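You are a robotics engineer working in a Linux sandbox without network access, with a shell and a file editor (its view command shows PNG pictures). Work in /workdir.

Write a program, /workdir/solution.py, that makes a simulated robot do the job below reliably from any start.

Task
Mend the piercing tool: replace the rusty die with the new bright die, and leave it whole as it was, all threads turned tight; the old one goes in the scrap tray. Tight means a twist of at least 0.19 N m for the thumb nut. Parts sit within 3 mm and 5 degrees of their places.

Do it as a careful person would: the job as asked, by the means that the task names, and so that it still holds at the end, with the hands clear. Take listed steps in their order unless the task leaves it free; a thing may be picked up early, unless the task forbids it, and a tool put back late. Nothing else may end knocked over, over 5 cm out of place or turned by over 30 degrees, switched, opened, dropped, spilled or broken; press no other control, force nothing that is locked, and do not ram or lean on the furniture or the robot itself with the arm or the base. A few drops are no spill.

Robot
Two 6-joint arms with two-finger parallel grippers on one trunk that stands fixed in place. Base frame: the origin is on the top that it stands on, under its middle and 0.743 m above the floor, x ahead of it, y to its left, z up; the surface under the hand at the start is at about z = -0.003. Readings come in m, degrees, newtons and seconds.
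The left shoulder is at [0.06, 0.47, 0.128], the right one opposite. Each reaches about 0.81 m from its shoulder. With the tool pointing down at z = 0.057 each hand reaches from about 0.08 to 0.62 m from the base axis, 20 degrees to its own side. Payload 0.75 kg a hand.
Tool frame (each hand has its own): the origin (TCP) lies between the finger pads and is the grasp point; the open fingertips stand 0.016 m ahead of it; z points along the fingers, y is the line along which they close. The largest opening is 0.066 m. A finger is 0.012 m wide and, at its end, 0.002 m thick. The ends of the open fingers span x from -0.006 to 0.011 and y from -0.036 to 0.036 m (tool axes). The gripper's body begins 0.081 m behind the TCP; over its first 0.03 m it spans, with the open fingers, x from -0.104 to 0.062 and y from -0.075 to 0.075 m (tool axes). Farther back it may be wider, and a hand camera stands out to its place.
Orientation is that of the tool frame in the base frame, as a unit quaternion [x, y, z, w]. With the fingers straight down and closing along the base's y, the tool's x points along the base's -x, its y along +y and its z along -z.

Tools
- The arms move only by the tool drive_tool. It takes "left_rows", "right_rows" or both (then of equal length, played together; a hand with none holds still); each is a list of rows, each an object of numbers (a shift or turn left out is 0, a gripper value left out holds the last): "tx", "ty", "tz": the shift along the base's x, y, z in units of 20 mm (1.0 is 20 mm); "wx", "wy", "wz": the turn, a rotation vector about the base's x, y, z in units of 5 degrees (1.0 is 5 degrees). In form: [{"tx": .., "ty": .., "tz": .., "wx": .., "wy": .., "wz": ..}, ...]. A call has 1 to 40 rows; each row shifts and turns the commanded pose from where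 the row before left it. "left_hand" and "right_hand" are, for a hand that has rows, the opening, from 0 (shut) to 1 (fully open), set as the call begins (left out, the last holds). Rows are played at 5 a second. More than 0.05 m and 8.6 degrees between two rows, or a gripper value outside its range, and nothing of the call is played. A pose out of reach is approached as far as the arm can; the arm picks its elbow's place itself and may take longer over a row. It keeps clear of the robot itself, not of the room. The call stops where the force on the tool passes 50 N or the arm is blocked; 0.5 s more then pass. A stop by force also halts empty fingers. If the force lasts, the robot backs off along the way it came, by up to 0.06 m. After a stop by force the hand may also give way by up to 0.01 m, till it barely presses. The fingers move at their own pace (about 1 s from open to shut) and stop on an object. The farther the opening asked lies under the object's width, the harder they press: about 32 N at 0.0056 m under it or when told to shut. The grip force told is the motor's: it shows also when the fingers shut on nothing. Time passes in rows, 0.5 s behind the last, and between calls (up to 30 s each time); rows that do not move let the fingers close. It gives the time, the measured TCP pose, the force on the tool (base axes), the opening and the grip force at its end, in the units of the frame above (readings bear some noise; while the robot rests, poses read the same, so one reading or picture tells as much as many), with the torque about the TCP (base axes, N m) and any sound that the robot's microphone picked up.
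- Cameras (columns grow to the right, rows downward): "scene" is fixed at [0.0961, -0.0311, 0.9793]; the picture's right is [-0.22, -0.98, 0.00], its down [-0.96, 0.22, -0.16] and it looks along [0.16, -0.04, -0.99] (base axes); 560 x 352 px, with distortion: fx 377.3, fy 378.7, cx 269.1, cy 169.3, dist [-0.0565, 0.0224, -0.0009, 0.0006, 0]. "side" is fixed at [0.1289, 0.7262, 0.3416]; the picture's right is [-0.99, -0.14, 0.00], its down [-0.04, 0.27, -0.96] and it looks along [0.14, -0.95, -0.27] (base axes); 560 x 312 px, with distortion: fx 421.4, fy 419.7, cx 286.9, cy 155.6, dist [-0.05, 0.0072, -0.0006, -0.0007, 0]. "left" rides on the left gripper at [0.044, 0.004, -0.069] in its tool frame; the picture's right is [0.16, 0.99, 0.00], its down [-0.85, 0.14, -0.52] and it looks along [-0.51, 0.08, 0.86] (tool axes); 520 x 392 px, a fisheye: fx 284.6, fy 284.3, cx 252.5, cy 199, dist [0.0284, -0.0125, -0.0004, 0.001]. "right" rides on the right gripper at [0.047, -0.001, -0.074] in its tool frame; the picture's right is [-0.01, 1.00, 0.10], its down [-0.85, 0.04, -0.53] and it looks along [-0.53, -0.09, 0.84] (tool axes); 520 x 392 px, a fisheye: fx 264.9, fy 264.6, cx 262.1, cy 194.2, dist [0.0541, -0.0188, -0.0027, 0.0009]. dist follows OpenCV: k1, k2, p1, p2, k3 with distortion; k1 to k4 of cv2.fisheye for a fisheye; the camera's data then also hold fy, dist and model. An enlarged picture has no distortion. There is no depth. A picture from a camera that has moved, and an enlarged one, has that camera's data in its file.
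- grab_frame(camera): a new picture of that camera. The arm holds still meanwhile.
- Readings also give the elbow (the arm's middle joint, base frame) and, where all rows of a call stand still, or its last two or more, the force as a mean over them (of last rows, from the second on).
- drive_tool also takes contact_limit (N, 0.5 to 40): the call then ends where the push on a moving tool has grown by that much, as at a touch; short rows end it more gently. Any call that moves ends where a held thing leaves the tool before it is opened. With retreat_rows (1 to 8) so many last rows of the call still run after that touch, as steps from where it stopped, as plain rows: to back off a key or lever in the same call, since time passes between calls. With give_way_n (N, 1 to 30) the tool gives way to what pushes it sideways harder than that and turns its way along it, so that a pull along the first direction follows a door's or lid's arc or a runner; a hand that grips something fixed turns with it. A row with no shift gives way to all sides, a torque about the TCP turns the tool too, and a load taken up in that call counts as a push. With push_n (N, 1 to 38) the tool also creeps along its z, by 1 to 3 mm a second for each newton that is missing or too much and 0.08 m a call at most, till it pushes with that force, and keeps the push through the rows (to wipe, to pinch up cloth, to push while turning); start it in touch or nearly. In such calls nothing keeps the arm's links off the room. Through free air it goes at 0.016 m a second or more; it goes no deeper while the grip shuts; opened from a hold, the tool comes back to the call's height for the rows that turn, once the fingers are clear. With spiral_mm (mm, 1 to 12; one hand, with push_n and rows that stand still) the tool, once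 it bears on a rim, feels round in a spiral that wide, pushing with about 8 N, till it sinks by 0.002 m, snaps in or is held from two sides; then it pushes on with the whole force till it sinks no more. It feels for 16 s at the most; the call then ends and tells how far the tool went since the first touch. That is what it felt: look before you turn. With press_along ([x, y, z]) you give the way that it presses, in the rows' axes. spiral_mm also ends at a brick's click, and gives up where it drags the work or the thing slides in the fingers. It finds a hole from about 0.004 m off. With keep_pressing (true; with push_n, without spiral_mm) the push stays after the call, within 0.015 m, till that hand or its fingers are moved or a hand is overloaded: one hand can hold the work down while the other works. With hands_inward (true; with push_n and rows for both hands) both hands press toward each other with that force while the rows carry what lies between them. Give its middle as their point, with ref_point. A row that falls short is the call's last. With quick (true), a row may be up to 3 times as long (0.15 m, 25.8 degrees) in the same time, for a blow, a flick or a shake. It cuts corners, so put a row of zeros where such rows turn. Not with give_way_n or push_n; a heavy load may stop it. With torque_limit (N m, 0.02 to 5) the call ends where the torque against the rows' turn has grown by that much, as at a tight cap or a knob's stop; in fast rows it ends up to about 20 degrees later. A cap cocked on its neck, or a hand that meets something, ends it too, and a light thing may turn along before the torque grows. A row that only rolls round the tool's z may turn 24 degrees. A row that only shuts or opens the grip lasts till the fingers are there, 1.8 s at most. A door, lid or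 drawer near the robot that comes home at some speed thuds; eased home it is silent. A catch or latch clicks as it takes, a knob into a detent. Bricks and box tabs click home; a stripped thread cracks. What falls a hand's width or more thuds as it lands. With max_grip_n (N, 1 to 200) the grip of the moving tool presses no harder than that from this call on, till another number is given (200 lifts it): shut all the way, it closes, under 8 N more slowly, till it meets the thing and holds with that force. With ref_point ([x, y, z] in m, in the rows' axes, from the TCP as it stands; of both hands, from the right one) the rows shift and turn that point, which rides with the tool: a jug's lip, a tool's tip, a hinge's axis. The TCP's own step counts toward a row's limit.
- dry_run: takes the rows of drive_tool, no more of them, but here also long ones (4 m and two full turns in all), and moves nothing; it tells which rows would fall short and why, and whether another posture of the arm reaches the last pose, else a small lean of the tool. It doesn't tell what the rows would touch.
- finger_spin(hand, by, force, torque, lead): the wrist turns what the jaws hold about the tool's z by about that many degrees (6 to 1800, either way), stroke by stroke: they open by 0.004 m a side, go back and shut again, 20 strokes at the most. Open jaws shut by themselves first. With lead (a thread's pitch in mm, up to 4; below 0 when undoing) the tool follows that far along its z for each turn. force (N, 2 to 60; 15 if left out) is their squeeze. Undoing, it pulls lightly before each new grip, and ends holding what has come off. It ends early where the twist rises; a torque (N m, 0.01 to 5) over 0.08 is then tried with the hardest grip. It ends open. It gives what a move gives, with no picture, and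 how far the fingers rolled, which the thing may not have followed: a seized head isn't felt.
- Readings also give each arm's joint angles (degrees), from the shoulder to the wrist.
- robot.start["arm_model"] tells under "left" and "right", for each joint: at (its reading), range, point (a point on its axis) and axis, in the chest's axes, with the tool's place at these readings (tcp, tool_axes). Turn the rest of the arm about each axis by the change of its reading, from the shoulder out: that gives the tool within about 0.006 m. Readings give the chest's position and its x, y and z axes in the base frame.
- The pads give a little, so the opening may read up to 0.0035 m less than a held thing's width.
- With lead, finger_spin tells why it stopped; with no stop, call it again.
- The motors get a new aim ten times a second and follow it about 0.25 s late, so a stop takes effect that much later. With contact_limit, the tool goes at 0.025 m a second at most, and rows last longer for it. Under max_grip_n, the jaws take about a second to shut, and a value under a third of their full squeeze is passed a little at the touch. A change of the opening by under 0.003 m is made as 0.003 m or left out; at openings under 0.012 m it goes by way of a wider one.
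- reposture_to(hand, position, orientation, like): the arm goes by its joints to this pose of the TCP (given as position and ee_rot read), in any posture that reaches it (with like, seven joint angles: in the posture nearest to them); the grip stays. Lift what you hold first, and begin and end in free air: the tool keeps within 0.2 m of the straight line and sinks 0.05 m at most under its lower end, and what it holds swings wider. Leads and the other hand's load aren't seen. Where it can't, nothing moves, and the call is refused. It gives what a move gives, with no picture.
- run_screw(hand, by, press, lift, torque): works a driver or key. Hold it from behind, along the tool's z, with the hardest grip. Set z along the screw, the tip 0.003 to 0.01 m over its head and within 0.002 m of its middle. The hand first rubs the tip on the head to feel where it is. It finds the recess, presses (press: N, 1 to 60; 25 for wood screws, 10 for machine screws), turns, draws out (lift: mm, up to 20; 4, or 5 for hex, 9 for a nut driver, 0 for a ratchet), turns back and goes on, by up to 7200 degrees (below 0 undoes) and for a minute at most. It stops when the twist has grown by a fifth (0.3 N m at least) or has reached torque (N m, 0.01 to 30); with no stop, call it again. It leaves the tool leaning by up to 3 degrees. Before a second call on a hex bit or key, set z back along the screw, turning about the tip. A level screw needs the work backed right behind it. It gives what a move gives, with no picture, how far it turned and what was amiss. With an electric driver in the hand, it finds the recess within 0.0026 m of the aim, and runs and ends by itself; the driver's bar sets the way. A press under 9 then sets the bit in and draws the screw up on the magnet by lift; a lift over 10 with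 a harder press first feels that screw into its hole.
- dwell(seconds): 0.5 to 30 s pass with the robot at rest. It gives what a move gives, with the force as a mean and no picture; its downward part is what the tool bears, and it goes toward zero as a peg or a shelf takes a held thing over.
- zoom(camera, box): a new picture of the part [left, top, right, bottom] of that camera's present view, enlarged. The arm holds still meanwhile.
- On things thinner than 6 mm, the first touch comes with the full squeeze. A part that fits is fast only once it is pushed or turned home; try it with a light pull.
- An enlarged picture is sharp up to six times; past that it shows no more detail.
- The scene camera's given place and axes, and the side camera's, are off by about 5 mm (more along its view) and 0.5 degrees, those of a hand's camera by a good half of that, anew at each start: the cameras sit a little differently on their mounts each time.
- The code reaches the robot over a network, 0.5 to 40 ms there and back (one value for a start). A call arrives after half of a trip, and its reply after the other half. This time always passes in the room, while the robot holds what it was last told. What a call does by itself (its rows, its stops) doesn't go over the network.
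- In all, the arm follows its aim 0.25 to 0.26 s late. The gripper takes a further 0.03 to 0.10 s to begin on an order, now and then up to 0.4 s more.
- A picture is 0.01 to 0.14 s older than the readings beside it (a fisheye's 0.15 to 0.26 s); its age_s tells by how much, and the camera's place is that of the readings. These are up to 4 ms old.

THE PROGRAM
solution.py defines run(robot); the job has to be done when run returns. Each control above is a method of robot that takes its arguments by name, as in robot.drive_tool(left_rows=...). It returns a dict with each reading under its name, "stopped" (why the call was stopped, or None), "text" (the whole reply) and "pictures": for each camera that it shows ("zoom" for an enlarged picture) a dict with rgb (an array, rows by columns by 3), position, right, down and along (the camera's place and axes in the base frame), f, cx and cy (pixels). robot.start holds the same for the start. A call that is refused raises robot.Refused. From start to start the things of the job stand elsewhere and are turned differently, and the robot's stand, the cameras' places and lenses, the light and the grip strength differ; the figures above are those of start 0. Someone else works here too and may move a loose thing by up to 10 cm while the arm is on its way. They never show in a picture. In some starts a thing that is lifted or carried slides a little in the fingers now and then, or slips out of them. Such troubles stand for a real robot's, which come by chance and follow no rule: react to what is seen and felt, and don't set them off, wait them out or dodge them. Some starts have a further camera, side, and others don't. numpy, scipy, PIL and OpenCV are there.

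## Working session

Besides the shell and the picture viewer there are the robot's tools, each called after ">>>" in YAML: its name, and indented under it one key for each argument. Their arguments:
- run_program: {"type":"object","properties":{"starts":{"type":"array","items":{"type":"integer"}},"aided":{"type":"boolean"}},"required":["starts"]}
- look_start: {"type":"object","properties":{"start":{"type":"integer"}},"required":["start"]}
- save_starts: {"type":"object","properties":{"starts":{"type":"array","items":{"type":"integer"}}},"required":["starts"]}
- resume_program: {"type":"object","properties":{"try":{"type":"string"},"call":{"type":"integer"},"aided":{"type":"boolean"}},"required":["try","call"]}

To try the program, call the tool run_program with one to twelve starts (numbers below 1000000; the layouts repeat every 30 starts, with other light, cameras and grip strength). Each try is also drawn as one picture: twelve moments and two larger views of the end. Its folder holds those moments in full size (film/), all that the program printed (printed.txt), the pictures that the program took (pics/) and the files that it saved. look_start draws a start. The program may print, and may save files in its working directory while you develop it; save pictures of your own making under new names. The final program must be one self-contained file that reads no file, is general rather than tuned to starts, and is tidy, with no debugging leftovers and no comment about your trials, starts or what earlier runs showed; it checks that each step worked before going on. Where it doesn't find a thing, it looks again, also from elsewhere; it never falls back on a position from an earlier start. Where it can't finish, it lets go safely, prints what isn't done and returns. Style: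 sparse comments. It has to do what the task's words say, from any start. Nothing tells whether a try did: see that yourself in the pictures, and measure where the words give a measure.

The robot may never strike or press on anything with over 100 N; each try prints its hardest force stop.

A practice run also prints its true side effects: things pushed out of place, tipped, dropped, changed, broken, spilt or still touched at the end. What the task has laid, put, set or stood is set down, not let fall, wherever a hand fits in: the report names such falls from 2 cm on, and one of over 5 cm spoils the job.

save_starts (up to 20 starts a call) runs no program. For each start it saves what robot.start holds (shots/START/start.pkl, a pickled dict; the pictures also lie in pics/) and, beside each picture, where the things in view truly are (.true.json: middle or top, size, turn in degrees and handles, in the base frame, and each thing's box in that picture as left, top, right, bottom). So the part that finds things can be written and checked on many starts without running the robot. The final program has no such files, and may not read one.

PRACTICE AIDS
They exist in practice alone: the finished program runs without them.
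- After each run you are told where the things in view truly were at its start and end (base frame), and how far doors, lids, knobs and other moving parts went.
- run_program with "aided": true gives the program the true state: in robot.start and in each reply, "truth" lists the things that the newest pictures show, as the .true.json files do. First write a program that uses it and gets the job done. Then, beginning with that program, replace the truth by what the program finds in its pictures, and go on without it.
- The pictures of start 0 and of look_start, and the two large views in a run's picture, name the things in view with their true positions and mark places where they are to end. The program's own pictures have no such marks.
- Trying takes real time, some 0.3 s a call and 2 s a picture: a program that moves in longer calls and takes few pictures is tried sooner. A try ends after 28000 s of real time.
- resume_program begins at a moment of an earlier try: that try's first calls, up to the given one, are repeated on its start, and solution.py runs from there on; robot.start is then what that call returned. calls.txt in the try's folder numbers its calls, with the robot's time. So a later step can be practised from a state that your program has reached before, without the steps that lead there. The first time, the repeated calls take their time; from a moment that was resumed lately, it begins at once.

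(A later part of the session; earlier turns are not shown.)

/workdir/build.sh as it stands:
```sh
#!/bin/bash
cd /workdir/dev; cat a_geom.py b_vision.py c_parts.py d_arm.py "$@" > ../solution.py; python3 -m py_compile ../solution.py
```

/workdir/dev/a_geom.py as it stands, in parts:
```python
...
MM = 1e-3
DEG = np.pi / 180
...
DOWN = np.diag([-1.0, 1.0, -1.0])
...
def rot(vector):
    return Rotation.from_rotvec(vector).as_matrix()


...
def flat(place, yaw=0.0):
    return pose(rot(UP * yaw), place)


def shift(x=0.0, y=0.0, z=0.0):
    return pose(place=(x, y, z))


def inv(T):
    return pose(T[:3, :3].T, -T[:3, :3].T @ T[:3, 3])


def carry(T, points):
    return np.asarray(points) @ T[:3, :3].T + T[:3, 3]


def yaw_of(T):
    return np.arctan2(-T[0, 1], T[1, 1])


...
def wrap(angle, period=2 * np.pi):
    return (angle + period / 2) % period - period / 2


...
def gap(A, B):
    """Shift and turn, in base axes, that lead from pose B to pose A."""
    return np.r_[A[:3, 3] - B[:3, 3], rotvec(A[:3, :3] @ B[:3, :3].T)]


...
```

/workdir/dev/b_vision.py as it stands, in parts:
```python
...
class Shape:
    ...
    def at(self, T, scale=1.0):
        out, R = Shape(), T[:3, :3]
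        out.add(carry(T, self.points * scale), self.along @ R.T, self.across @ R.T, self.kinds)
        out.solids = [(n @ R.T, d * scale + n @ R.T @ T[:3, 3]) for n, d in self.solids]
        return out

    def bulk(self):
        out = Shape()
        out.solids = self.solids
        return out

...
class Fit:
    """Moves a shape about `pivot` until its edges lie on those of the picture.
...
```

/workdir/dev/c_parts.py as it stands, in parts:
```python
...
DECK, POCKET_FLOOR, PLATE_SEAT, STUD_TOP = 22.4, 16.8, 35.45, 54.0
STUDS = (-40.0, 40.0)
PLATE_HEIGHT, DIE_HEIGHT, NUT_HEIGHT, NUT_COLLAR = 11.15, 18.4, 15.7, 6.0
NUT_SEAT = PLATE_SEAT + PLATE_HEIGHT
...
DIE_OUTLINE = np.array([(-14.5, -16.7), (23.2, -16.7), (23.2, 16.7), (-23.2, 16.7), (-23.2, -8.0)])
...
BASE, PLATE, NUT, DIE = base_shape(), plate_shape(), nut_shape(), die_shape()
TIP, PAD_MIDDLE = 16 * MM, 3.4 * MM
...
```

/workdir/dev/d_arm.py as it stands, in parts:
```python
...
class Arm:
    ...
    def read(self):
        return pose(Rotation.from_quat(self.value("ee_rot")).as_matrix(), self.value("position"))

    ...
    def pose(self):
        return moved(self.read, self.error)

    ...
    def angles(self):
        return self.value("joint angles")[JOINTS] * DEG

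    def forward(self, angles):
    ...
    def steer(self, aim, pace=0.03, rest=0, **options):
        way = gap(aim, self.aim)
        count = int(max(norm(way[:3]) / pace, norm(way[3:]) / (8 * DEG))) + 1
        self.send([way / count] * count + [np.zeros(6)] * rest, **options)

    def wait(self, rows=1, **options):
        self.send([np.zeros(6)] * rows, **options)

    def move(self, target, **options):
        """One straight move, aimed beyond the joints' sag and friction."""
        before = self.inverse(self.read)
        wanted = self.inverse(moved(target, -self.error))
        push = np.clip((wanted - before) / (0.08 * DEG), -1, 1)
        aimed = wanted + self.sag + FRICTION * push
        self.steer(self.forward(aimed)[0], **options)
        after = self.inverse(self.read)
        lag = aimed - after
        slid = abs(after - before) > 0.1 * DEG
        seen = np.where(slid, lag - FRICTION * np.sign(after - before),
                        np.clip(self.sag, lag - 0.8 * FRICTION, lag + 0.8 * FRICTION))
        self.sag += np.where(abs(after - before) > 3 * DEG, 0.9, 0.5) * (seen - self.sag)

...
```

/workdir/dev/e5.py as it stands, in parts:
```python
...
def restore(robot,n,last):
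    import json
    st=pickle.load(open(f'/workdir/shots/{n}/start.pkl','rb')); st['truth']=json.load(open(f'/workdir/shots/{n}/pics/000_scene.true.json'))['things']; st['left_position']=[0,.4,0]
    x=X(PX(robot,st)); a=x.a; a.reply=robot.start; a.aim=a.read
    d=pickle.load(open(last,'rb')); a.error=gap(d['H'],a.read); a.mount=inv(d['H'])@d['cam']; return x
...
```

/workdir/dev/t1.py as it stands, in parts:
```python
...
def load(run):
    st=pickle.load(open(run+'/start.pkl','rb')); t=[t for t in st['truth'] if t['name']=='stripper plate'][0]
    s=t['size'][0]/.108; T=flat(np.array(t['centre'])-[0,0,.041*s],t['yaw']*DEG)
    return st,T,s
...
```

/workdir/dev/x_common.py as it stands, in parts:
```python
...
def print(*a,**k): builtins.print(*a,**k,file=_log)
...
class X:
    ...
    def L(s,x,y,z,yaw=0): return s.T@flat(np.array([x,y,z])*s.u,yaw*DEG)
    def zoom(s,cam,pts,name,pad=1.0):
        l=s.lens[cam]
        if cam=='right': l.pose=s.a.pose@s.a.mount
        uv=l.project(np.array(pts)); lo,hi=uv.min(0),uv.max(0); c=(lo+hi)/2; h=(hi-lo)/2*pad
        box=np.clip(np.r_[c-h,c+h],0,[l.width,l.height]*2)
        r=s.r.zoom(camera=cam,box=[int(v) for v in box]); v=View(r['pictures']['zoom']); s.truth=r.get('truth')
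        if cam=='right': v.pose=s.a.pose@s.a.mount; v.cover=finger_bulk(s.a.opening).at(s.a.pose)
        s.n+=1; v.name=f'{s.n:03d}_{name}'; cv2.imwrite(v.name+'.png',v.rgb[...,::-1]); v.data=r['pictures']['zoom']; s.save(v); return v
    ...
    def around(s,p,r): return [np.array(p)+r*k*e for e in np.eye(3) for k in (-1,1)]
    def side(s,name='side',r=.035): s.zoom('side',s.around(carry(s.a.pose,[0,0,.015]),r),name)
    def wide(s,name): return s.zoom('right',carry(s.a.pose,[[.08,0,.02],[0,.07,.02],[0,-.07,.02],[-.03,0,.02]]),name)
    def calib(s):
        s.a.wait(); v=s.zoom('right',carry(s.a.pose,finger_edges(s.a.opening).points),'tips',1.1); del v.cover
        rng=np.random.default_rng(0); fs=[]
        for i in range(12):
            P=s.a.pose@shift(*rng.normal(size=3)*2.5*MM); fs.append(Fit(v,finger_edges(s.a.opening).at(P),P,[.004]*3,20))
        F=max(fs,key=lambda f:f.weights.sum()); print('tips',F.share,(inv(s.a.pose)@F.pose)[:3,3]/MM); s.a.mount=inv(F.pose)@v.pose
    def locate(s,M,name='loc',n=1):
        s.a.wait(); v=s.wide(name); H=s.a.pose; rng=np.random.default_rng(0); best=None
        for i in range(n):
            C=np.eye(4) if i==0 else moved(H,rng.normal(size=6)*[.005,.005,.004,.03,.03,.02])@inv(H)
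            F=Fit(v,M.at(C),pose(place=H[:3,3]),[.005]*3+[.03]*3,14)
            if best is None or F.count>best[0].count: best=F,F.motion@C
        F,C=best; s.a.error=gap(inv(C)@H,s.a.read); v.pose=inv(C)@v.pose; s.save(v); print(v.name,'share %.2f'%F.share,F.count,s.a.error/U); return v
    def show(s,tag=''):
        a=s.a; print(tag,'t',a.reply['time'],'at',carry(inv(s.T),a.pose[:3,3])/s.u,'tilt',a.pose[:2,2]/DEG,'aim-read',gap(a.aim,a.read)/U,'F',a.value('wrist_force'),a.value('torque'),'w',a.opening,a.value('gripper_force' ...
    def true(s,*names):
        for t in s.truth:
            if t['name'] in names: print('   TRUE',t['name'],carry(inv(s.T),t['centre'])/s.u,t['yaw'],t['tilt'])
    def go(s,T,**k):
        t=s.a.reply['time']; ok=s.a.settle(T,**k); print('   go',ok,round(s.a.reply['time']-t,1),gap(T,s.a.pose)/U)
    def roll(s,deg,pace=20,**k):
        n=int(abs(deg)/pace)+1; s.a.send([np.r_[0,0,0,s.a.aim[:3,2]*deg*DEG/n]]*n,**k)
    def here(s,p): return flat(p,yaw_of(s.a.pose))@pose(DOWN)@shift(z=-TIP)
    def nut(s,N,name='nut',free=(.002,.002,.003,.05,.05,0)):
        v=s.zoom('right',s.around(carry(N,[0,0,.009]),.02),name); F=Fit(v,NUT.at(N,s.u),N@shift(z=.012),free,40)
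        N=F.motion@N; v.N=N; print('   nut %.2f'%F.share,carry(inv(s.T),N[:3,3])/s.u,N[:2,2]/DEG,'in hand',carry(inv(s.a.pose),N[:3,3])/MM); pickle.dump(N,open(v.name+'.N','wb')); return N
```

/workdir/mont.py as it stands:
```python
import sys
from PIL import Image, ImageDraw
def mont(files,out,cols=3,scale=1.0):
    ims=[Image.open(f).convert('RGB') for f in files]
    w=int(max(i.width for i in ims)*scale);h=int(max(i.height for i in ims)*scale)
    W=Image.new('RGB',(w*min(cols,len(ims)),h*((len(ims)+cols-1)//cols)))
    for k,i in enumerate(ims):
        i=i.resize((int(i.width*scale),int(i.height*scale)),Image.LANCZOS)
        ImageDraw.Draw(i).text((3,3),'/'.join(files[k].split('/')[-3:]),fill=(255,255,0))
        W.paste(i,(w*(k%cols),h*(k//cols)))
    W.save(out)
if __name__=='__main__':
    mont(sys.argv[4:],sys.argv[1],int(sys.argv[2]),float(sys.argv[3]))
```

```bash
cd /workdir && python3 - <<'EOF'
import re
p='dev/d_arm.py'; s=open(p).read()
s=s.replace('''    def move(self, target, **options):''','''    def move(self, target, free=True, **options):''')
s=s.replace('''        self.steer(self.forward(aimed)[0], **options)
''','''        self.steer(self.forward(aimed)[0], **options)
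        if not free:
            return
''')
open(p,'w').write(s)
EOF
cat > dev/e6.py <<'EOF'
def run(robot):
    x=X(robot); a=x.a; L=x.L; u=x.u; D=flat((0,0,0),90*DEG)@pose(DOWN); E=flat((0,0,0),180*DEG)@pose(DOWN)
    B=BASE.at(x.T,u); PL=PLATE.at(L(0,0,PLATE_SEAT),u); DI=DIE.at(L(0,0,POCKET_FLOOR),u)
    nuts={k:L(k,0,NUT_SEAT) for k in STUDS}
    def M(*more):
        m=B
        for o in more: m=m+o
        for n in nuts.values(): m=m+NUT.at(n,u).bulk()
        return m
    a.move(L(0,15,150)@D); x.calib(); x.locate(M(PL,DI.bulk()),n=50)
    def lower(H,over=.004,step=.003):
        z0=a.pose[2,3]; n=int((z0-H[2,3]+over)/step)+1
        for z in np.linspace(z0,H[2,3]-over,n+1)[1:]:
            a.move(shift(z=z-H[2,3])@H,free=False); x.show('lower %.1f miss %s'%((z-H[2,3])/MM,gap(a.pose,H)/U))
    def fit(shape,N,name,r,free=(.002,.002,.003,.05,.05,.05)):
        v=x.zoom('right',x.around(carry(N,[0,0,.009]),r),name); F=Fit(v,shape.at(N,u),N@shift(z=.012),free,30)
        N=F.motion@N; print('   ',name,'%.2f'%F.share,carry(inv(x.T),N[:3,3])/u,N[:2,2]/DEG,yaw_of(N)/DEG,'in hand',carry(inv(a.pose),N[:3,3])/MM); pickle.dump(N,open(v.name+'.N','wb')); return N
    for k in STUDS:
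        N=nuts[k]
        P=lambda dz=0: N[:3,3]+[0,0,(NUT_COLLAR-2)*x.u+dz]
        x.go(x.here(P(.03))); a.wait(hand=.64); x.locate(M(PL,DI.bulk())); N=x.nut(N)
        x.roll(150-a.angles[5]/DEG); x.go(x.here(P(.012)))
        for i in range(12):
            x.go(x.here(P())); a.wait(hand=0); x.show('shut')
            x.roll(-300); x.show('rolled'); z=a.pose[2,3]; A=a.aim.copy()
            N=shift(z=.00104*x.s)@N
            if i>=2:
                a.steer(shift(z=.011)@a.aim,pace=.004); x.show('pull')
                if a.pose[2,3]-z>.003: break
                a.steer(A)
            a.wait(hand=.64); x.roll(300)
        del nuts[k]
        Hn=inv(a.pose)@shift(z=a.pose[2,3]-z)@N
        a.move(shift(z=.006)@a.pose,pace=.005); a.wait(); Hn=inv(a.pose)@x.nut(a.pose@Hn)
        spot=L(np.sign(k)*28,48,DECK); H=spot@E; H[:3,3]+=spot[:3,3]-(H@Hn)[:3,3]
        x.roll(-wrap(yaw_of(H)-yaw_of(a.pose))/DEG)
        a.move(shift(z=.04)@H); x.locate(M(PL,DI.bulk())); x.go(shift(z=.004)@H,side=.001); lower(H); a.wait(hand=.55); nuts[k]=spot; x.side()
        a.move(shift(z=.035)@H); x.locate(M(PL,DI.bulk())); nuts[k]=x.nut(spot); x.true('thumb nut')
    G=L(0,0,PLATE_SEAT+2)@E@shift(-PAD_MIDDLE,0,-TIP)
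    a.move(shift(z=.04)@G,hand=.7); x.locate(M(PL,DI.bulk())); x.go(shift(z=.015)@G); x.locate(M(PL,DI.bulk())); x.go(G); a.wait(hand=0); x.show('plate shut'); x.side()
    Hp=inv(a.pose)@fit(PLATE,L(0,0,PLATE_SEAT),'plate',.06)
    for z in (4,8,12,16,20,25,30): a.move(shift(z=z*MM)@G,free=False); x.show('lift')
    x.locate(M(DI.bulk(),PLATE.at(a.pose@Hp,u).bulk())); Hp=inv(a.pose)@fit(PLATE,a.pose@Hp,'plate',.06); x.true('stripper plate'); x.side(r=.06)
    for k in STUDS: x.zoom('right',x.around(carry(a.pose@Hp,[k*u,0,0]),.02),'hole')
    spot=L(70,-90,0); H=spot@inv(Hp)
    a.move(shift(z=.07)@H); x.locate(M(DI.bulk(),PLATE.at(a.pose@Hp,u).bulk())); x.go(shift(z=.006)@H,side=.002); lower(H); a.wait(hand=.7); a.move(shift(z=.07)@H); a.wait(); fit(PLATE,spot,'parked',.07);x.true('stripper plate')
    G=L(0,0,DECK+2.5)@E@shift(-PAD_MIDDLE,0,-TIP)
    a.move(shift(z=.05)@G,hand=.72); x.locate(M(DI)); fit(DIE,L(0,0,POCKET_FLOOR),'rusty',.035); x.side(r=.06); x.go(shift(z=.02)@G); x.locate(M(DI)); x.go(G); a.wait(hand=0); x.show('die shut')
    Hd=inv(a.pose)@fit(DIE,L(0,0,POCKET_FLOOR),'rusty',.035)
    for z in (4,8,12,45): a.move(shift(z=z*MM)@G,free=False); x.show('lift')
    x.locate(M(DIE.at(a.pose@Hd,u).bulk())); Hd=inv(a.pose)@fit(DIE,a.pose@Hd,'rusty',.035); x.side(r=.05); x.zoom('right',x.around(L(0,0,DECK)[:3,3],.035),'pocket'); x.true('rusty die')
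    x.locate(M(DIE.at(a.pose@Hd,u).bulk()))
    pickle.dump(dict(nuts=nuts,Hd=Hd,spot=spot,aim=a.aim,sag=a.sag),open('state.pkl','wb'))
EOF
./build.sh x_common.py e6.py
```

```text
(no output)
```

>>> run_program:
  starts: [4]
  aided: true

```text
start 4: the program ran to its end; ended at 270 s after 270 calls; force stops 0; side effects: pt worn is still touched; picture: runs/012_start4/film.png
truly, at the start (base frame, m): bright die middle [0.122, -0.12, 0.002], turned 174.0 degrees; stripper plate middle [0.254, -0.173, 0.036], turned -96.0 degrees; thumb nut middle [0.259, -0.13, 0.052], turned 45.0 degrees; thumb nut middle [0.249, -0.215, 0.051], turned -96.0 degrees; rusty die middle [0.254, -0.173, 0.02], turned -96.0 degrees; scrap tray top [0.31, 0.07, -0.004], turned -100.0 degrees; die bench bin middle [0.658, 0.402, 0.02], turned -108.0 degrees; tool leaflet middle [0.574, -0.177, 0.116], turned -98.0 degrees
truly, at the end (base frame, m): bright die middle [0.122, -0.12, 0.002], turned 174.0 degrees; stripper plate middle [0.153, -0.236, -0.002], turned -97.0 degrees; thumb nut middle [0.284, -0.12, 0.025], turned -85.0 degrees; thumb nut middle [0.303, -0.207, 0.025], turned 72.0 degrees; rusty die middle [0.253, -0.174, 0.063], turned -96.0 degrees; scrap tray top [0.31, 0.07, -0.004], turned -100.0 degrees; scrap tray middle [0.31, 0.07, 0.006], turned -100.0 degrees; tool leaflet middle [0.574, -0.177, 0.116], turned -98.0 degrees; die bench bin middle [0.658, 0.402, 0.02], turned -108.0 degrees
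```

```bash
cd /workdir && cat runs/012_start4/log.txt | grep -v -E '^(shut|rolled|   go)' | cut -c1-250 | sed 's/aim-read \[[^]]*\]//' | tail -90
```

```text
tips 1.0 [-4.54 -2.73 -0.22]
002_loc share 0.98 504 [-1.27 -0.68 -0.68  0.71  0.68 -0.2 ]
003_loc share 0.96 355 [-0.86 -1.76 -0.84  0.67  0.67 -0.17]
   nut 0.64 [-40.06   0.5   47.98] [-0.57  0.14] in hand [ 1.09 -0.41 48.62]
pull t 51.8 at [-40.38   0.23  69.89] tilt [-1.35  0.13]  F [  0.7   0.4 -16.4] [ 0.4  -0.05 -0.05] w 0.0261 32.9 j6 -152 None []
pull t 63.9 at [-40.25  -0.14  70.74] tilt [-1.24  0.15]  F [ -0.2   4.3 -19.6] [ 0.32 -0.13 -0.08] w 0.0262 32.9 j6 -153 None []
pull t 75.6 at [-40.13  -0.31  72.33] tilt [-1.38  0.23]  F [  2.3   1.7 -16.9] [ 0.38 -0.15  0.  ] w 0.0261 33.4 j6 -153 None []
pull t 93.3 at [-33.76   1.02  79.38] tilt [-1.17 -0.08]  F [ 0.5 -1.  -2.9] [ 0.04 -0.01 -0.02] w 0.0266 32.8 j6 -154 None []
   nut 0.05 [-40.28  -1.22  63.32] [ 0.96 -0.82] in hand [ 5.02 -6.5  22.51]
006_loc share 0.87 298 [-1.02 -2.05 -0.86  0.58  0.87 -0.28]
lower 1.3 miss [-0.84  0.47  1.34  0.22  0.07  0.46] t 102.3 at [-33.07  41.07  44.8 ] tilt [-0.07  0.22]  F [0.3 1.1 1.6] [-0.04 -0.01  0.02] w 0.0266 33.3 j6 -30 None []
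lower -1.4 miss [-0.24  0.37 -0.26  0.13 -0.    0.21] t 103.0 at [-33.04  41.64  43.3 ] tilt [0.   0.13]  F [-0.5  0.8  0.8] [-0.03  0.02  0.02] w 0.0266 33.2 j6 -30 None []
lower -4.0 miss [ 0.06  0.67 -1.86  0.28 -0.17  0.21] t 103.8 at [-33.35  41.89  41.79] tilt [0.17 0.28]  F [1.6 1.  9.6] [-0.1   0.18  0.09] w 0.0266 32.2 j6 -30 None []
008_loc share 0.91 289 [-0.89 -2.   -0.79  0.59  1.03 -0.24]
   nut 0.07 [-27.67  48.93  21.49] [-1.32 -0.07] in hand [ 4.42 -8.25 57.65]
   TRUE thumb nut [-31.8   41.98  30.67] -85.0 0
   TRUE thumb nut [39.72 -0.55 55.09] -96.0 0
010_loc share 0.93 412 [-1.45 -1.83 -1.02  0.53  0.91 -0.26]
   nut 0.56 [39.94 -0.23 46.75] [0.53 0.48] in hand [-1.32 -0.34 50.05]
pull t 159.1 at [40.3  -1.29 67.47] tilt [-1.07  0.73]  F [  3.7   8.2 -23.7] [ 0.31 -0.24 -0.05] w 0.0269 32.8 j6 -153 None []
pull t 172.4 at [40.   -1.13 69.25] tilt [-0.6   0.72]  F [  6.1   7.6 -25.6] [ 0.28 -0.31 -0.11] w 0.0269 32.8 j6 -152 None []
pull t 191.9 at [40.15 -0.74 71.04] tilt [-1.66  0.24]  F [  0.9   5.  -21.7] [ 0.38 -0.18 -0.09] w 0.0267 33.0 j6 -154 None []
pull t 206.0 at [40.01 -0.38 71.6 ] tilt [-1.24  0.46]  F [  2.8   6.9 -24.8] [ 0.3  -0.24 -0.09] w 0.0266 32.9 j6 -155 None []
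pull t 218.7 at [40.76 -0.3  79.02] tilt [-0.85 -0.16]  F [-0.5  0.4 -3.4] [ 0.03 -0.05 -0.05] w 0.0261 33.1 j6 -155 None []
   nut 0.56 [41.2  -2.51 65.02] [-0.23  0.74] in hand [-0.79  0.1  20.83]
013_loc share 0.91 289 [-1.05 -1.79 -0.67  0.62  0.85 -0.35]
lower 0.9 miss [ 0.52  0.9   1.21  0.17 -0.02  0.06] t 226.3 at [27.85 48.49 43.09] tilt [0.02 0.17]  F [-0.3  0.9  1.4] [-0.01  0.   -0.01] w 0.0261 32.4 j6 -36 None []
lower -1.5 miss [ 0.42  1.   -0.29  0.18  0.14  0.14] t 227.0 at [27.77 48.38 41.68] tilt [-0.14  0.18]  F [-0.7 -1.4  2.6] [-0.08 -0.01  0.01] w 0.0261 32.5 j6 -36 None []
lower -4.0 miss [ 1.32  1.8  -0.39  0.33 -0.03  0.13] t 227.7 at [26.93 49.15 41.59] tilt [0.03 0.33]  F [-0.9 -2.5  8. ] [-0.02  0.    0.06] w 0.0261 32.5 j6 -36 None []
015_loc share 0.95 293 [-1.22 -1.77 -0.78  0.68  0.9  -0.27]
   nut 0.63 [26.35 49.63 22.48] [-1.11 -0.59] in hand [-1.15 -1.7  56.74]
   TRUE thumb nut [-31.8   41.98  30.67] -85.0 0
   TRUE thumb nut [26.95 49.1  30.67] 72.0 0
017_loc share 0.93 386 [-1.12 -2.04 -0.91  0.37  0.89 -0.23]
018_loc share 0.94 304 [-1.24 -2.47 -0.74  0.56  0.88 -0.32]
plate shut t 239.5 at [-3.79 -0.15 52.52] tilt [-0.01  0.11]  F [ 2.2  3.1 -0.1] [-0.16  0.05 -0.01] w 0.0315 32.8 j6 -26 None []
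    plate 0.98 [-0.38  0.17 35.43] [-0.1 -0.1] -95.70815403543769 in hand [ 3.66 -0.34 18.19]
lift t 240.2 at [-2.95 -0.91 53.36] tilt [-0.26 -0.12]  F [ 0.5  2.5 -7.1] [ 0.05 -0.05 -0.02] w 0.0315 32.8 j6 -26 None []
lift t 240.9 at [-2.95 -0.91 57.21] tilt [-0.19 -0.2 ]  F [ 0.4  1.2 -7.3] [ 0.04 -0.01 -0.01] w 0.0315 33.1 j6 -26 None []
lift t 241.6 at [-2.97 -0.73 60.5 ] tilt [-0.27 -0.28]  F [-0.9  0.6 -7.4] [ 0.05 -0.03 -0.04] w 0.0315 33.1 j6 -26 None []
lift t 242.3 at [-2.89 -0.62 64.07] tilt [-0.19 -0.2 ]  F [-0.5  1.2 -6.8] [ 0.05 -0.05 -0.04] w 0.0315 32.9 j6 -26 None []
lift t 243.0 at [-2.88 -0.72 67.54] tilt [-0.19 -0.2 ]  F [-0.6  1.7 -5.9] [ 0.07 -0.04 -0.05] w 0.0315 33.1 j6 -26 None []
lift t 243.8 at [-2.67 -0.88 72.52] tilt [-0.27 -0.28]  F [ 0.3  0.3 -6.4] [ 0.06 -0.02 -0.04] w 0.0315 33.5 j6 -26 None []
lift t 244.4 at [-2.41 -0.67 77.12] tilt [-0.28 -0.44]  F [ 0.  -0.2 -5.4] [ 0.09  0.01 -0.04] w 0.0315 33.1 j6 -26 None []
021_loc share 0.80 93 [-1.64 -2.13 -0.9   0.43  0.79 -0.31]
    plate 1.00 [ 1.03 -0.77 60.01] [-0.15  0.61] -95.78939408617067 in hand [ 3.67 -0.36 18.2 ]
   TRUE stripper plate [ 1.03 -0.84 65.42] -96.0 1
026_loc share 1.00 69 [-1.53 -3.11 -1.6   0.29  0.72 -0.28]
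lower 3.5 miss [ 1.13  0.03  3.66 -0.1  -0.09  0.07] t 250.7 at [ 66.42 -89.18  20.53] tilt [-0.25 -0.05]  F [-0.2  0.1 -1.4] [-0.01  0.07  0.02] w 0.0315 32.9 j6 -15 None []
lower 1.0 miss [ 0.43  0.33  1.26 -0.26 -0.08 -0.26] t 251.4 at [ 66.2  -89.86  18.27] tilt [-0.26 -0.22]  F [ 0.9 -0.4 -0.5] [0.   0.01 0.08] w 0.0315 33.0 j6 -14 None []
lower -1.5 miss [ 0.53  0.73 -1.54 -0.26 -0.08 -0.26] t 252.2 at [ 65.82 -89.8   15.64] tilt [-0.26 -0.22]  F [-0.3  0.4  0. ] [ 0.   -0.03 -0.01] w 0.0315 33.0 j6 -14 None []
lower -4.0 miss [ 0.83  1.23 -1.84 -0.11 -0.25 -0.1 ] t 252.9 at [ 65.32 -89.57  15.36] tilt [-0.09 -0.06]  F [-2.2 -3.9 11. ] [ 0.04 -0.14 -0.06] w 0.0315 33.0 j6 -14 None []
    parked 1.00 [ 69.46 -88.3   -1.74] [-0.3 -0.4] -96.41830582218606 in hand [ 6.39 -1.25 93.27]
   TRUE stripper plate [ 68.76 -88.15   5.31] -97.0 0
028_loc share 0.89 279 [-1.19 -2.03 -0.72  0.53  0.78 -0.3 ]
    rusty 1.00 [ 0.15 -0.23 17.24] [0.31 0.21] -96.02582106971022 in hand [ 1.89  2.24 70.82]
031_loc share 0.90 207 [-1.13 -2.51 -0.52  0.49  0.87 -0.46]
die shut t 265.5 at [-2.98 -0.34 40.32] tilt [0.   0.04]  F [ 3.2  3.8 -0.4] [-0.14  0.07 -0.02] w 0.0352 33.0 j6 -26 None []
    rusty 0.99 [ 0.01 -0.22 17.4 ] [0.29 0.  ] -95.9413124415553 in hand [ 3.2  -0.13 24.41]
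lift t 266.2 at [-2.57 -0.58 42.01] tilt [-0.08 -0.04]  F [ 0.3  2.3 -5.2] [ 0.05 -0.01  0.02] w 0.0352 33.3 j6 -26 None []
lift t 266.9 at [-1.32 -0.83 45.49] tilt [-0.26 -0.35]  F [-0.6 -0.1 -5. ] [ 0.07 -0.04 -0.01] w 0.0352 33.2 j6 -26 None []
lift t 267.6 at [-0.79 -1.34 48.96] tilt [-0.26 -0.35]  F [ 0.1 -0.1 -6.5] [ 0.07 -0.02  0.01] w 0.0352 33.0 j6 -26 None []
lift t 268.5 at [-1.14 -0.71 80.14] tilt [-0.19 -0.44]  F [ 0.3 -0.8 -6.3] [ 0.04 -0.03 -0.04] w 0.0352 32.6 j6 -26 None []
033_loc share 0.86 139 [-1.39 -2.27 -0.67  0.45  0.76 -0.27]
    rusty 0.98 [ 1.87 -0.99 57.38] [0.43 0.54] -95.9947455134628 in hand [ 3.2  -0.11 24.42]
   TRUE rusty die [ 1.03 -0.84 66.36] -96.0 0
037_loc share 0.86 139 [-1.4  -2.27 -0.66  0.45  0.76 -0.27]
```

```bash
cd /workdir && head -32 runs/012_start4/log.txt | cut -c1-250; cd runs/012_start4; python3 ../../mont.py /tmp/m.png 4 0.85 005_nut.png 015_loc.png 020_plate.png 021_loc.png 024_hole.png 025_hole.png 028_loc.png 029_rusty.png 030_side.png 033_loc.png 035_side.png 036_pocket.png
```

```text
tips 1.0 [-4.54 -2.73 -0.22]
002_loc share 0.98 504 [-1.27 -0.68 -0.68  0.71  0.68 -0.2 ]
   go True 7.9 [-0.28 -0.06  0.3   0.01 -0.03  0.02]
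003_loc share 0.96 355 [-0.86 -1.76 -0.84  0.67  0.67 -0.17]
   nut 0.64 [-40.06   0.5   47.98] [-0.57  0.14] in hand [ 1.09 -0.41 48.62]
   go True 5.1 [-0.34  0.13  0.33  0.06  0.06  0.49]
   go True 1.4 [-0.24  0.23 -0.37 -0.1   0.06  0.08]
shut t 23.0 at [-40.71  -0.18  67.17] tilt [-0.02  0.18] aim-read [ 4.31  1.4  -0.29  1.52 -0.49 -0.02] F [-0.5 -1.1  1.7] [ 0.01  0.32 -0.03] w 0.0261 33.0 j6 151 None []
rolled t 26.7 at [-40.45   0.03  67.73] tilt [-0.81  0.75] aim-read [ 4.11  1.7  -0.89  0.95 -1.29  0.43] F [-2.3 -0.3  4.1] [-0.25  0.03 -0.08] w 0.0261 32.8 j6 -150 None []
   go True 2.9 [-0.14 -0.27  0.04 -0.34  0.14  0.33]
shut t 35.7 at [-39.98  -0.01  68.11] tilt [0.06 0.26] aim-read [ 1.84  2.74  5.94  2.39 -0.63  0.08] F [ 2.5  3.2 -0.1] [ 0.03  0.02 -0.01] w 0.0261 32.9 j6 150 None []
rolled t 39.4 at [-39.92  -0.57  68.77] tilt [-0.73  1.36] aim-read [ 2.44  2.74  5.24  1.29 -1.45  1.03] F [ 1.1  0.9 -4. ] [ 0.35  0.17 -0.07] w 0.0261 33.0 j6 -150 None []
   go True 1.4 [ 0.26 -0.07 -0.16  0.14 -0.18 -0.09]
shut t 47.0 at [-40.88  -0.39  69.23] tilt [-0.18  0.03] aim-read [ 2.48  4.39  1.42  2.04 -0.42  0.23] F [-3.  -3.8  0.5] [ 0.26 -0.16 -0.02] w 0.0261 33.1 j6 149 None []
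rolled t 50.6 at [-40.37   0.13  69.7 ] tilt [-1.11  0.55] aim-read [ 1.98  4.99  0.92  1.52 -1.37  0.93] F [-2.  -2.3  4.7] [-0.16  0.23 -0.08] w 0.0261 33.6 j6 -151 None []
pull t 51.8 at [-40.38   0.23  69.89] tilt [-1.35  0.13] aim-read [ 1.88  4.99 11.72  1.94 -1.6   0.71] F [  0.7   0.4 -16.4] [ 0.4  -0.05 -0.05] w 0.0261 32.9 j6 -152 None []
   go True 0.7 [-0.24 -0.37  0.95  0.05  0.07 -0.16]
shut t 59.1 at [-40.33  -0.24  69.33] tilt [-0.01 -0.13] aim-read [ 6.51  2.58  9.3   2.9  -1.03 -0.12] F [0.5 1.1 0.2] [ 0.01  0.04 -0.04] w 0.0262 32.9 j6 148 None []
rolled t 62.8 at [-40.24  -0.23  70.55] tilt [-0.98  0.94] aim-read [ 6.51  2.68  8.    1.82 -2.02  0.68] F [-1.5  0.8 -4.6] [ 0.26  0.18 -0.06] w 0.0262 33.1 j6 -152 None []
pull t 63.9 at [-40.25  -0.14  70.74] tilt [-1.24  0.15] aim-read [ 6.41  2.68 18.8   2.62 -2.26  0.1 ] F [ -0.2   4.3 -19.6] [ 0.32 -0.13 -0.08] w 0.0262 32.9 j6 -153 None []
   go True 0.7 [-0.14 -0.07 -0.44 -0.04 -0.01  0.08]
shut t 70.8 at [-40.07  -0.02  71.68] tilt [-0.17 -0.13] aim-read [ 1.83  5.48  1.75  2.31 -0.44  0.07] F [-1.4 -3.  -0.2] [-0.11  0.05  0.04] w 0.0262 33.2 j6 148 None []
rolled t 74.5 at [-40.12  -0.41  72.24] tilt [-1.14  0.65] aim-read [ 2.23  5.38  1.15  1.52 -1.43  0.92] F [-2.5 -4.   2.2] [ 0.    0.   -0.07] w 0.0261 33.1 j6 -153 None []
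pull t 75.6 at [-40.13  -0.31  72.33] tilt [-1.38  0.23] aim-read [ 2.13  5.38 12.05  1.96 -1.66  0.45] F [  2.3   1.7 -16.9] [ 0.38 -0.15  0.  ] w 0.0261 33.4 j6 -153 None []
   go True 6.5 [ 0.36  0.23 -0.03 -0.13  0.24 -0.32]
shut t 88.5 at [-39.49  -0.15  71.96] tilt [0.15 0.21] aim-read [ 4.17 -0.82  5.65  2.16 -0.69 -0.27] F [ 0.9  4.  -0.7] [-0.05  0.05 -0.06] w 0.0262 33.5 j6 147 None []
rolled t 92.2 at [-34.97   1.74  75.25] tilt [-0.48  0.84] aim-read [ 2.67  4.18  2.15  1.51 -1.34  0.61] F [-1.8 -3.3 -0.1] [ 0.03 -0.02  0.  ] w 0.0266 33.2 j6 -154 None []
pull t 93.3 at [-33.76   1.02  79.38] tilt [-1.17 -0.08] aim-read [ 3.57  5.38  8.75  2.44 -2.01  0.25] F [ 0.5 -1.  -2.9] [ 0.04 -0.01 -0.02] w 0.0266 32.8 j6 -154 None []
   nut 0.05 [-40.28  -1.22  63.32] [ 0.96 -0.82] in hand [ 5.02 -6.5  22.51]
006_loc share 0.87 298 [-1.02 -2.05 -0.86  0.58  0.87 -0.28]
   go True 3.1 [-0.16 -0.77  0.06 -0.28  0.17  0.28]
lower 1.3 miss [-0.84  0.47  1.34  0.22  0.07  0.46] t 102.3 at [-33.07  41.07  44.8 ] tilt [-0.07  0.22] aim-read [ 2.98 -0.54 -1.86 -0.78 -0.32 -0.26] F [0.3 1.1 1.6] [-0.04 -0.01  0.02] w 0.0266 33.3 j6 -30 None []
```

View /tmp/m.png

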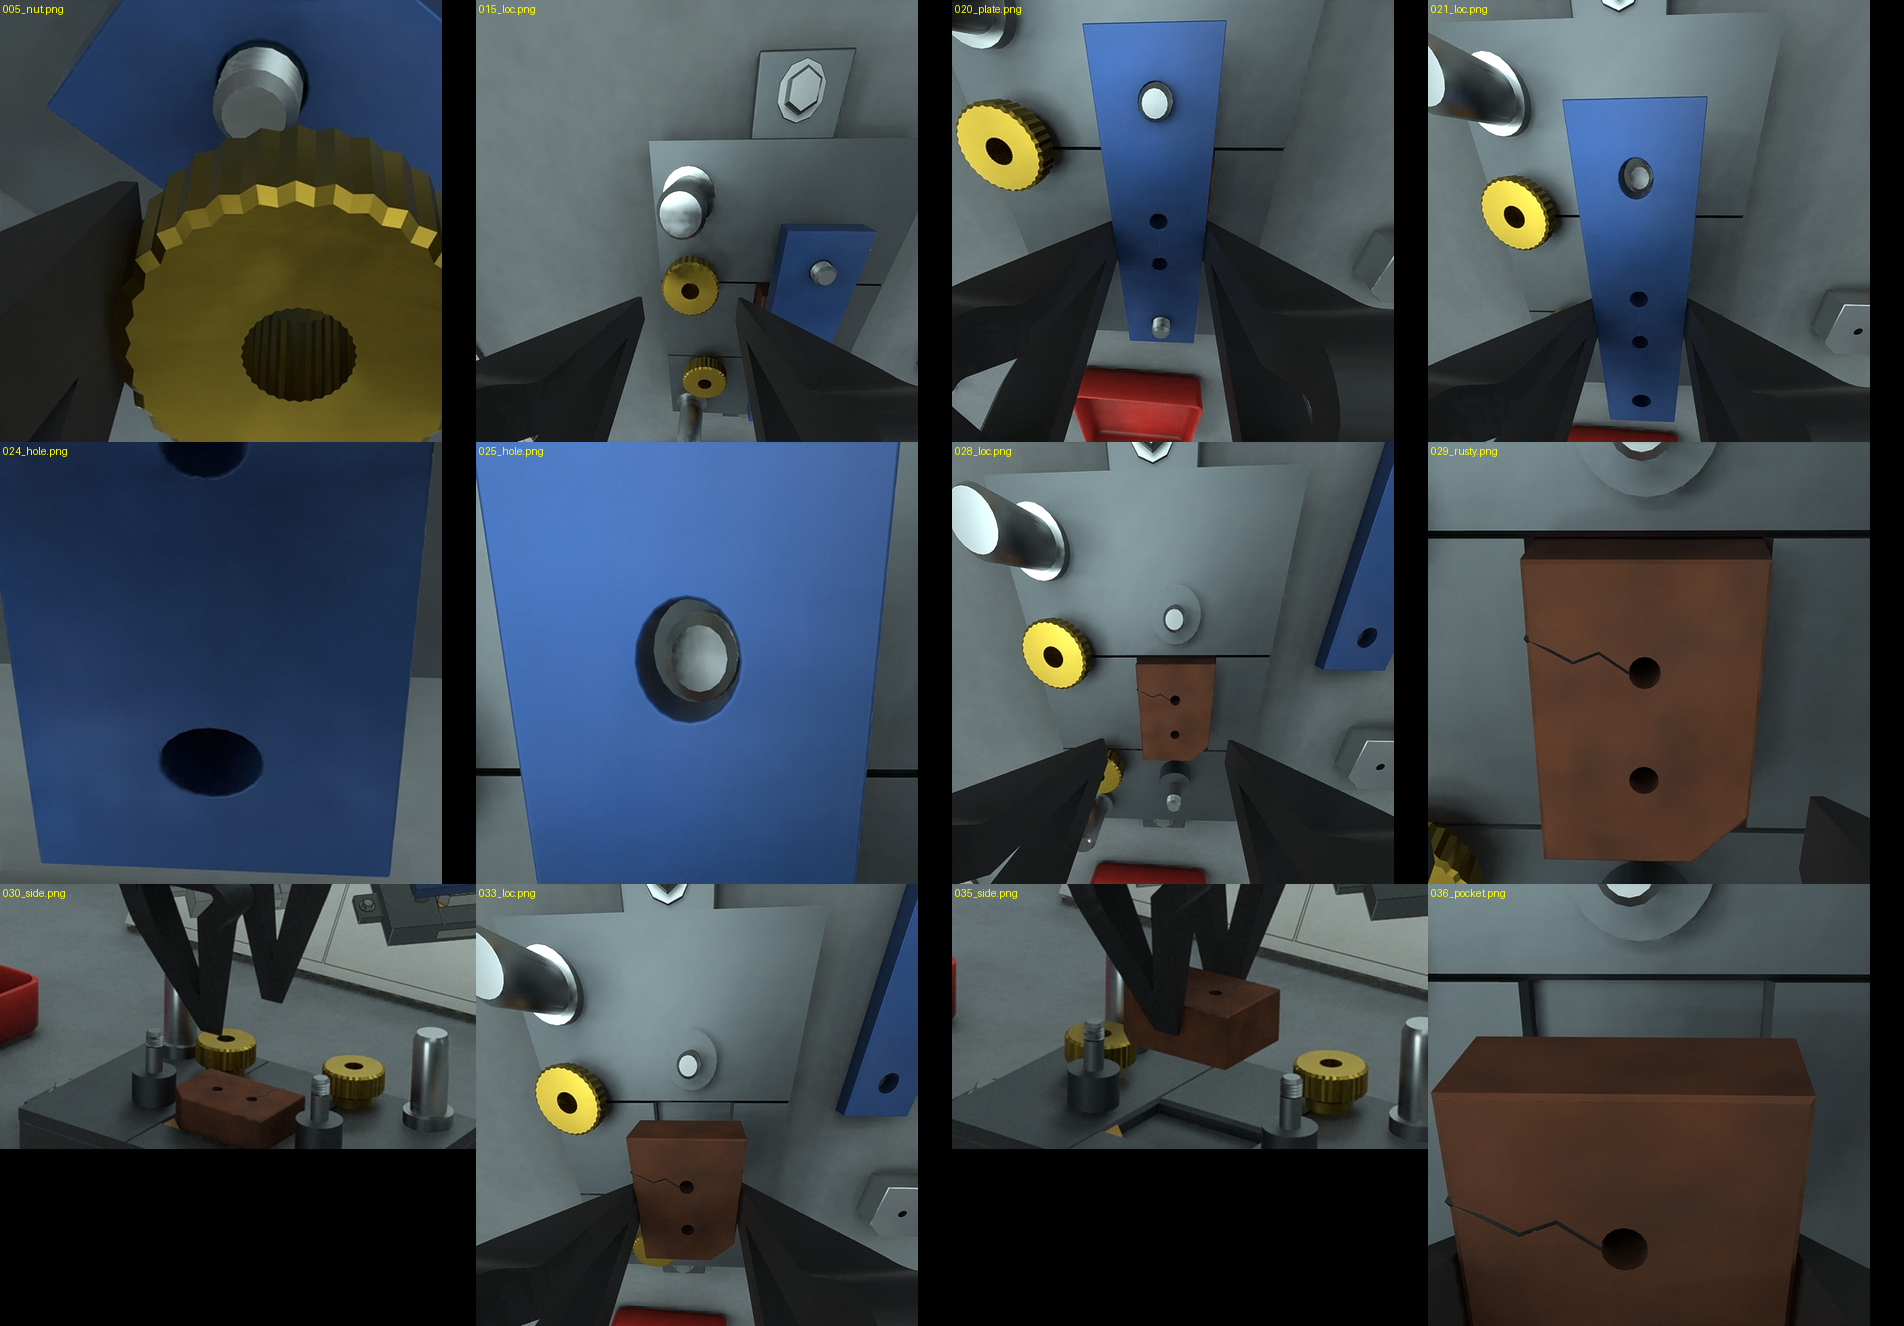

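```bash
cd /workdir && python3 - <<'EOF'
s=open('dev/e5.py').read()
open('dev/x_restore.py','w').write(s[:s.index('def run')])
EOF
cat > dev/e7.py <<'EOF'
def run(robot):
    x=restore(robot,4,'/workdir/runs/012_start4/037_loc.pkl'); a=x.a; L=x.L; u=x.u;  E=flat((0,0,0),180*DEG)@pose(DOWN)
    S=pickle.load(open('/workdir/runs/012_start4/state.pkl','rb')); nuts=S['nuts']; Hd=S['Hd']; spot=S['spot']; a.aim=S['aim']; a.sag=S['sag']
    B=BASE.at(x.T,u); PL=PLATE.at(L(0,0,PLATE_SEAT),u); DI=DIE.at(L(0,0,POCKET_FLOOR),u)
    def M(*more):
        m=B
        for o in more: m=m+o
        for n in nuts.values(): m=m+NUT.at(n,u).bulk()
        return m
    def lower(H,over=.004,step=.003):
        z0=a.pose[2,3]; n=int((z0-H[2,3]+over)/step)+1
        for z in np.linspace(z0,H[2,3]-over,n+1)[1:]:
            a.move(shift(z=z-H[2,3])@H,free=False); x.show('lower %.1f miss %s'%((z-H[2,3])/MM,gap(a.pose,H)/U))
    def fit(shape,N,name,r,free=(.002,.002,.003,.05,.05,.05)):
        v=x.zoom('right',x.around(carry(N,[0,0,.009]),r),name); F=Fit(v,shape.at(N,u),N@shift(z=.012),free,30)
        N=F.motion@N; print('   ',name,'%.2f'%F.share,carry(inv(x.T),N[:3,3])/u,N[:2,2]/DEG,yaw_of(N)/DEG,'in hand',carry(inv(a.pose),N[:3,3])/MM); pickle.dump(N,open(v.name+'.N','wb')); return N
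    z0=x.T[2,3]; p=np.array([.31,.07,z0+.004]); d=p[:2]-[.06,-.47]; yaw=np.arctan2(d[1],d[0])
    H=flat(p,yaw)@pose(rot([0,-25*DEG,0]))@pose(DOWN); c=np.c_[DIE_OUTLINE,np.zeros(5)]*u; H[2,3]+=p[2]-carry(H@Hd,c)[:,2].min()
    a.move(shift(z=.04)@a.pose); a.move(shift(z=.08)@H); x.show('over tray'); a.wait(); x.wide('tray'); x.go(shift(z=.008)@H,side=.003); lower(H); a.wait(hand=.8); x.show('open'); x.side(r=.06); a.move(shift(z=.12)@H); a.wait(); x.wide('tray'); x.true('rusty die')
    for yaw,px,py,z in((90,0,0,90),(180,0,0,80),(270,0,10,90),(45,-10,0,85),(135,10,-10,85)):
        a.move(L(px,py,z+16,yaw)@pose(DOWN),hand=1); x.locate(M()); x.zoom('right',x.around(L(0,0,DECK)[:3,3],.05),'pocket')
    N=flat([.122,-.12,z0],174*DEG)
    for yaw in (150,210,250,180):
        G=N@flat((0,0,(DECK-POCKET_FLOOR+2.5)*u),yaw*DEG)@pose(DOWN)@shift(-PAD_MIDDLE,0,-TIP)
        a.move(shift(z=.07)@G); a.wait(); x.wide('bright'); N2=fit(DIE,N,'bright',.04)
    N=flat(N2[:3,3],yaw_of(N2))
    grip=lambda: N@flat((0,0,(DECK-POCKET_FLOOR+2.5)*u),180*DEG)@pose(DOWN)@shift(-PAD_MIDDLE,0,-TIP)
    x.go(shift(z=.025)@grip()); a.wait(hand=.8); N2=fit(DIE,N,'bright',.04); N=flat(N2[:3,3],yaw_of(N2)); x.go(grip()); a.wait(hand=0); x.show('shut')
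    Hd=inv(a.pose)@N; a.move(shift(z=.075)@grip()); H=L(0,0,POCKET_FLOOR)@inv(Hd); a.move(shift(z=.06)@H)
    x.go(shift(z=.03)@H); x.locate(M(DIE.at(a.pose@Hd,u).bulk())); Hd=inv(a.pose)@fit(DIE,a.pose@Hd,'bright',.035); H=L(0,0,POCKET_FLOOR)@inv(Hd)
    x.go(shift(z=.011)@H); x.locate(M(DIE.at(a.pose@Hd,u).bulk())); x.go(shift(z=.009)@H,side=.0004); lower(H); a.wait(hand=.72); x.show('open'); a.move(shift(z=.06)@H); x.locate(M(DI.bulk())); fit(DIE,L(0,0,POCKET_FLOOR),'bright',.035); x.true('bright die')
    N=spot; grip=lambda: N@shift(z=2*u)@E@shift(-PAD_MIDDLE,0,-TIP)
    a.move(shift(z=.07)@grip()); a.move(shift(z=.03)@grip()); a.wait(); N2=fit(PLATE,N,'parked',.07); N=flat(N2[:3,3],yaw_of(N2)); x.go(grip()); a.wait(hand=0); Hp=inv(a.pose)@N
    a.move(shift(z=.075)@grip()); H=L(0,0,PLATE_SEAT)@inv(Hp); x.go(shift(z=.035)@H)
    for dz in (.026,.022):
        x.locate(M(DI.bulk(),PLATE.at(a.pose@Hp,u).bulk())); Hp=inv(a.pose)@fit(PLATE,a.pose@Hp,'plate',.06); H=L(0,0,PLATE_SEAT)@inv(Hp); x.go(shift(z=dz)@H,side=.0004,turn=.5*DEG)
    lower(H); a.wait(hand=.7); x.show('open'); a.move(shift(z=.06)@H); x.locate(M(DI.bulk(),PL)); x.true('stripper plate')
EOF
./build.sh x_common.py x_restore.py e7.py
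```

```text
(no output)
```

>>> resume_program:
  try: "012_start4"
  call: 270
  aided: true

```text
start 4: the program crashed; ended at 340 s after 93 calls; force stops 0; side effects: none; picture: runs/013_start4/film.png
truly, at the start (base frame, m): bright die middle [0.122, -0.12, 0.002], turned 174.0 degrees; stripper plate middle [0.254, -0.173, 0.036], turned -96.0 degrees; thumb nut middle [0.259, -0.13, 0.052], turned 45.0 degrees; thumb nut middle [0.249, -0.215, 0.051], turned -96.0 degrees; rusty die middle [0.254, -0.173, 0.02], turned -96.0 degrees; scrap tray top [0.31, 0.07, -0.004], turned -100.0 degrees; die bench bin middle [0.658, 0.402, 0.02], turned -108.0 degrees; tool leaflet middle [0.574, -0.177, 0.116], turned -98.0 degrees
truly, at the end (base frame, m): bright die middle [0.122, -0.12, 0.002], turned 174.0 degrees; stripper plate middle [0.153, -0.236, -0.002], turned -97.0 degrees; thumb nut middle [0.284, -0.12, 0.025], turned -85.0 degrees; thumb nut middle [0.303, -0.207, 0.025], turned 72.0 degrees; rusty die middle [0.313, 0.068, 0.005], turned -116.0 degrees; scrap tray top [0.31, 0.07, -0.004], turned -100.0 degrees; die bench bin middle [0.658, 0.402, 0.02], turned -108.0 degrees
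Traceback (most recent call last):
  File "solution.py", line 564, in run
    x.go(shift(z=.03)@H); x.locate(M(DIE.at(a.pose@Hd,u).bulk())); Hd=inv(a.pose)@fit(DIE,a.pose@Hd,'bright',.035); H=L(0,0,POCKET_FLOOR)@inv(Hd)
                          ~~~~~~~~^^^^^^^^^^^^^^^^^^^^^^^^^^^^^^^
  File "solution.py", line 511, in locate
    F=Fit(v,M.at(C),pose(place=H[:3,3]),[.005]*3+[.03]*3,14)
  File "solution.py", line 273, in __init__
    edges = Edges(view, local.at(*placed(x)) + cover, span)
  File "solution.py", line 227, in __init__
    raise Trouble("the part is out of sight")
<run_path>.Trouble: the part is out of sight
```

```bash
cd /workdir && cat runs/013_start4/log.txt | grep -v -E '^(shut|rolled)' | cut -c1-250 | sed 's/aim-read \[[^]]*\]//; s/tilt \[[^]]*\]//' | tail -90; ls runs/013_start4/*.png | xargs -n1 basename | tr '\n' ' '
```

```text
over tray t 273.3 at [-231.26   24.89  103.11]   F [-2.6 -6.5 -2.9] [-0.04  0.02  0.04] w 0.0352 32.8 j6 1 None []
   go True 1.1 [-2.2   1.17  0.18 -0.15  0.55 -0.1 ]
lower 4.9 miss [ 1.5  -0.57  3.62 -0.31  0.02 -0.05] t 275.8 at [-232.07   29.91   39.06]   F [-2.7 -6.7 -1.9] [-0.06 -0.04  0.05] w 0.0352 33.1 j6 0 None []
lower 1.9 miss [ 0.9   0.43  3.82 -0.08  0.03  0.07] t 276.5 at [-232.95   29.25   39.25]   F [ 0.5  2.4 -0.8] [-0.07  0.02  0.07] w 0.0352 32.6 j6 0 None []
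lower -1.0 miss [ 0.7   0.43 -0.58 -0.01 -0.19 -0.17] t 277.2 at [-232.93   29.06   35.12]   F [ 1.4  0.9 -0.5] [-0.1   0.04  0.  ] w 0.0352 32.8 j6 1 None []
lower -4.0 miss [ 1.2   2.03 -1.18  0.4  -0.22 -0.07] t 277.9 at [-234.47   29.37   34.55]   F [-0.3  1.1  2.1] [-0.12  0.11 -0.02] w 0.0352 32.9 j6 1 None []
open t 279.2 at [-234.     29.33   34.27]   F [-0.8 -2.5 -0.6] [ 0.03 -0.02  0.  ] w 0.0531 0.0 j6 1 None []
   TRUE rusty die [-230.88   31.45   11.89] -116.0 0
004_loc share 0.97 237 [-1.27 -1.49 -1.03  0.66  0.59 -0.09]
006_loc share 0.84 229 [-1.37 -2.06 -0.79  0.53  0.85 -0.36]
008_loc share 0.94 276 [-0.73 -1.79 -0.95  0.31  0.8  -0.21]
010_loc share 0.91 251 [-0.68 -2.32 -0.67  0.49  0.48 -0.18]
012_loc share 0.91 251 [-0.67 -2.32 -0.66  0.55  0.63 -0.14]
    bright 0.91 [ -37.29 -129.09   -0.87] [-1.52 -0.48] 174.3237811661364 in hand [ -1.1  -13.79  90.92]
    bright 0.93 [ -37.54 -129.9    -1.16] [ 0.9  -2.61] 173.49401891233768 in hand [  0.73 -13.14  91.14]
    bright 0.96 [ -37.59 -129.72   -0.55] [ 0.92 -2.54] 173.56870489119953 in hand [ -1.35 -12.88  90.81]
    bright 0.94 [ -37.72 -129.78   -0.74] [ 0.83 -2.6 ] 173.6952337133749 in hand [ -0.92 -11.92  90.76]
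   go False 8.5 [  7.42  -0.47 -33.66  -4.54   5.71  89.85]
    bright 1.00 [ -38.15 -129.37   -0.51] [-0.54 -2.66] 174.38492709581075 in hand [ 1.05 -5.14 83.4 ]
   go False 8.5 [ 20.51   5.19 -55.32  -5.65   6.97  86.76]
   go False 14.9 [ 408.38 -383.24  -49.87  -48.04  -71.29   56.65]
001_tray.png 002_side.png 003_tray.png 004_loc.png 005_pocket.png 006_loc.png 007_pocket.png 008_loc.png 009_pocket.png 010_loc.png 011_pocket.png 012_loc.png 013_pocket.png 014_bright.png 015_bright.png 016_bright.png 017_bright.png 018_bright.png 019_bright.png 020_bright.png 021_bright.png 022_bright.png 023_loc.png film.png 
```

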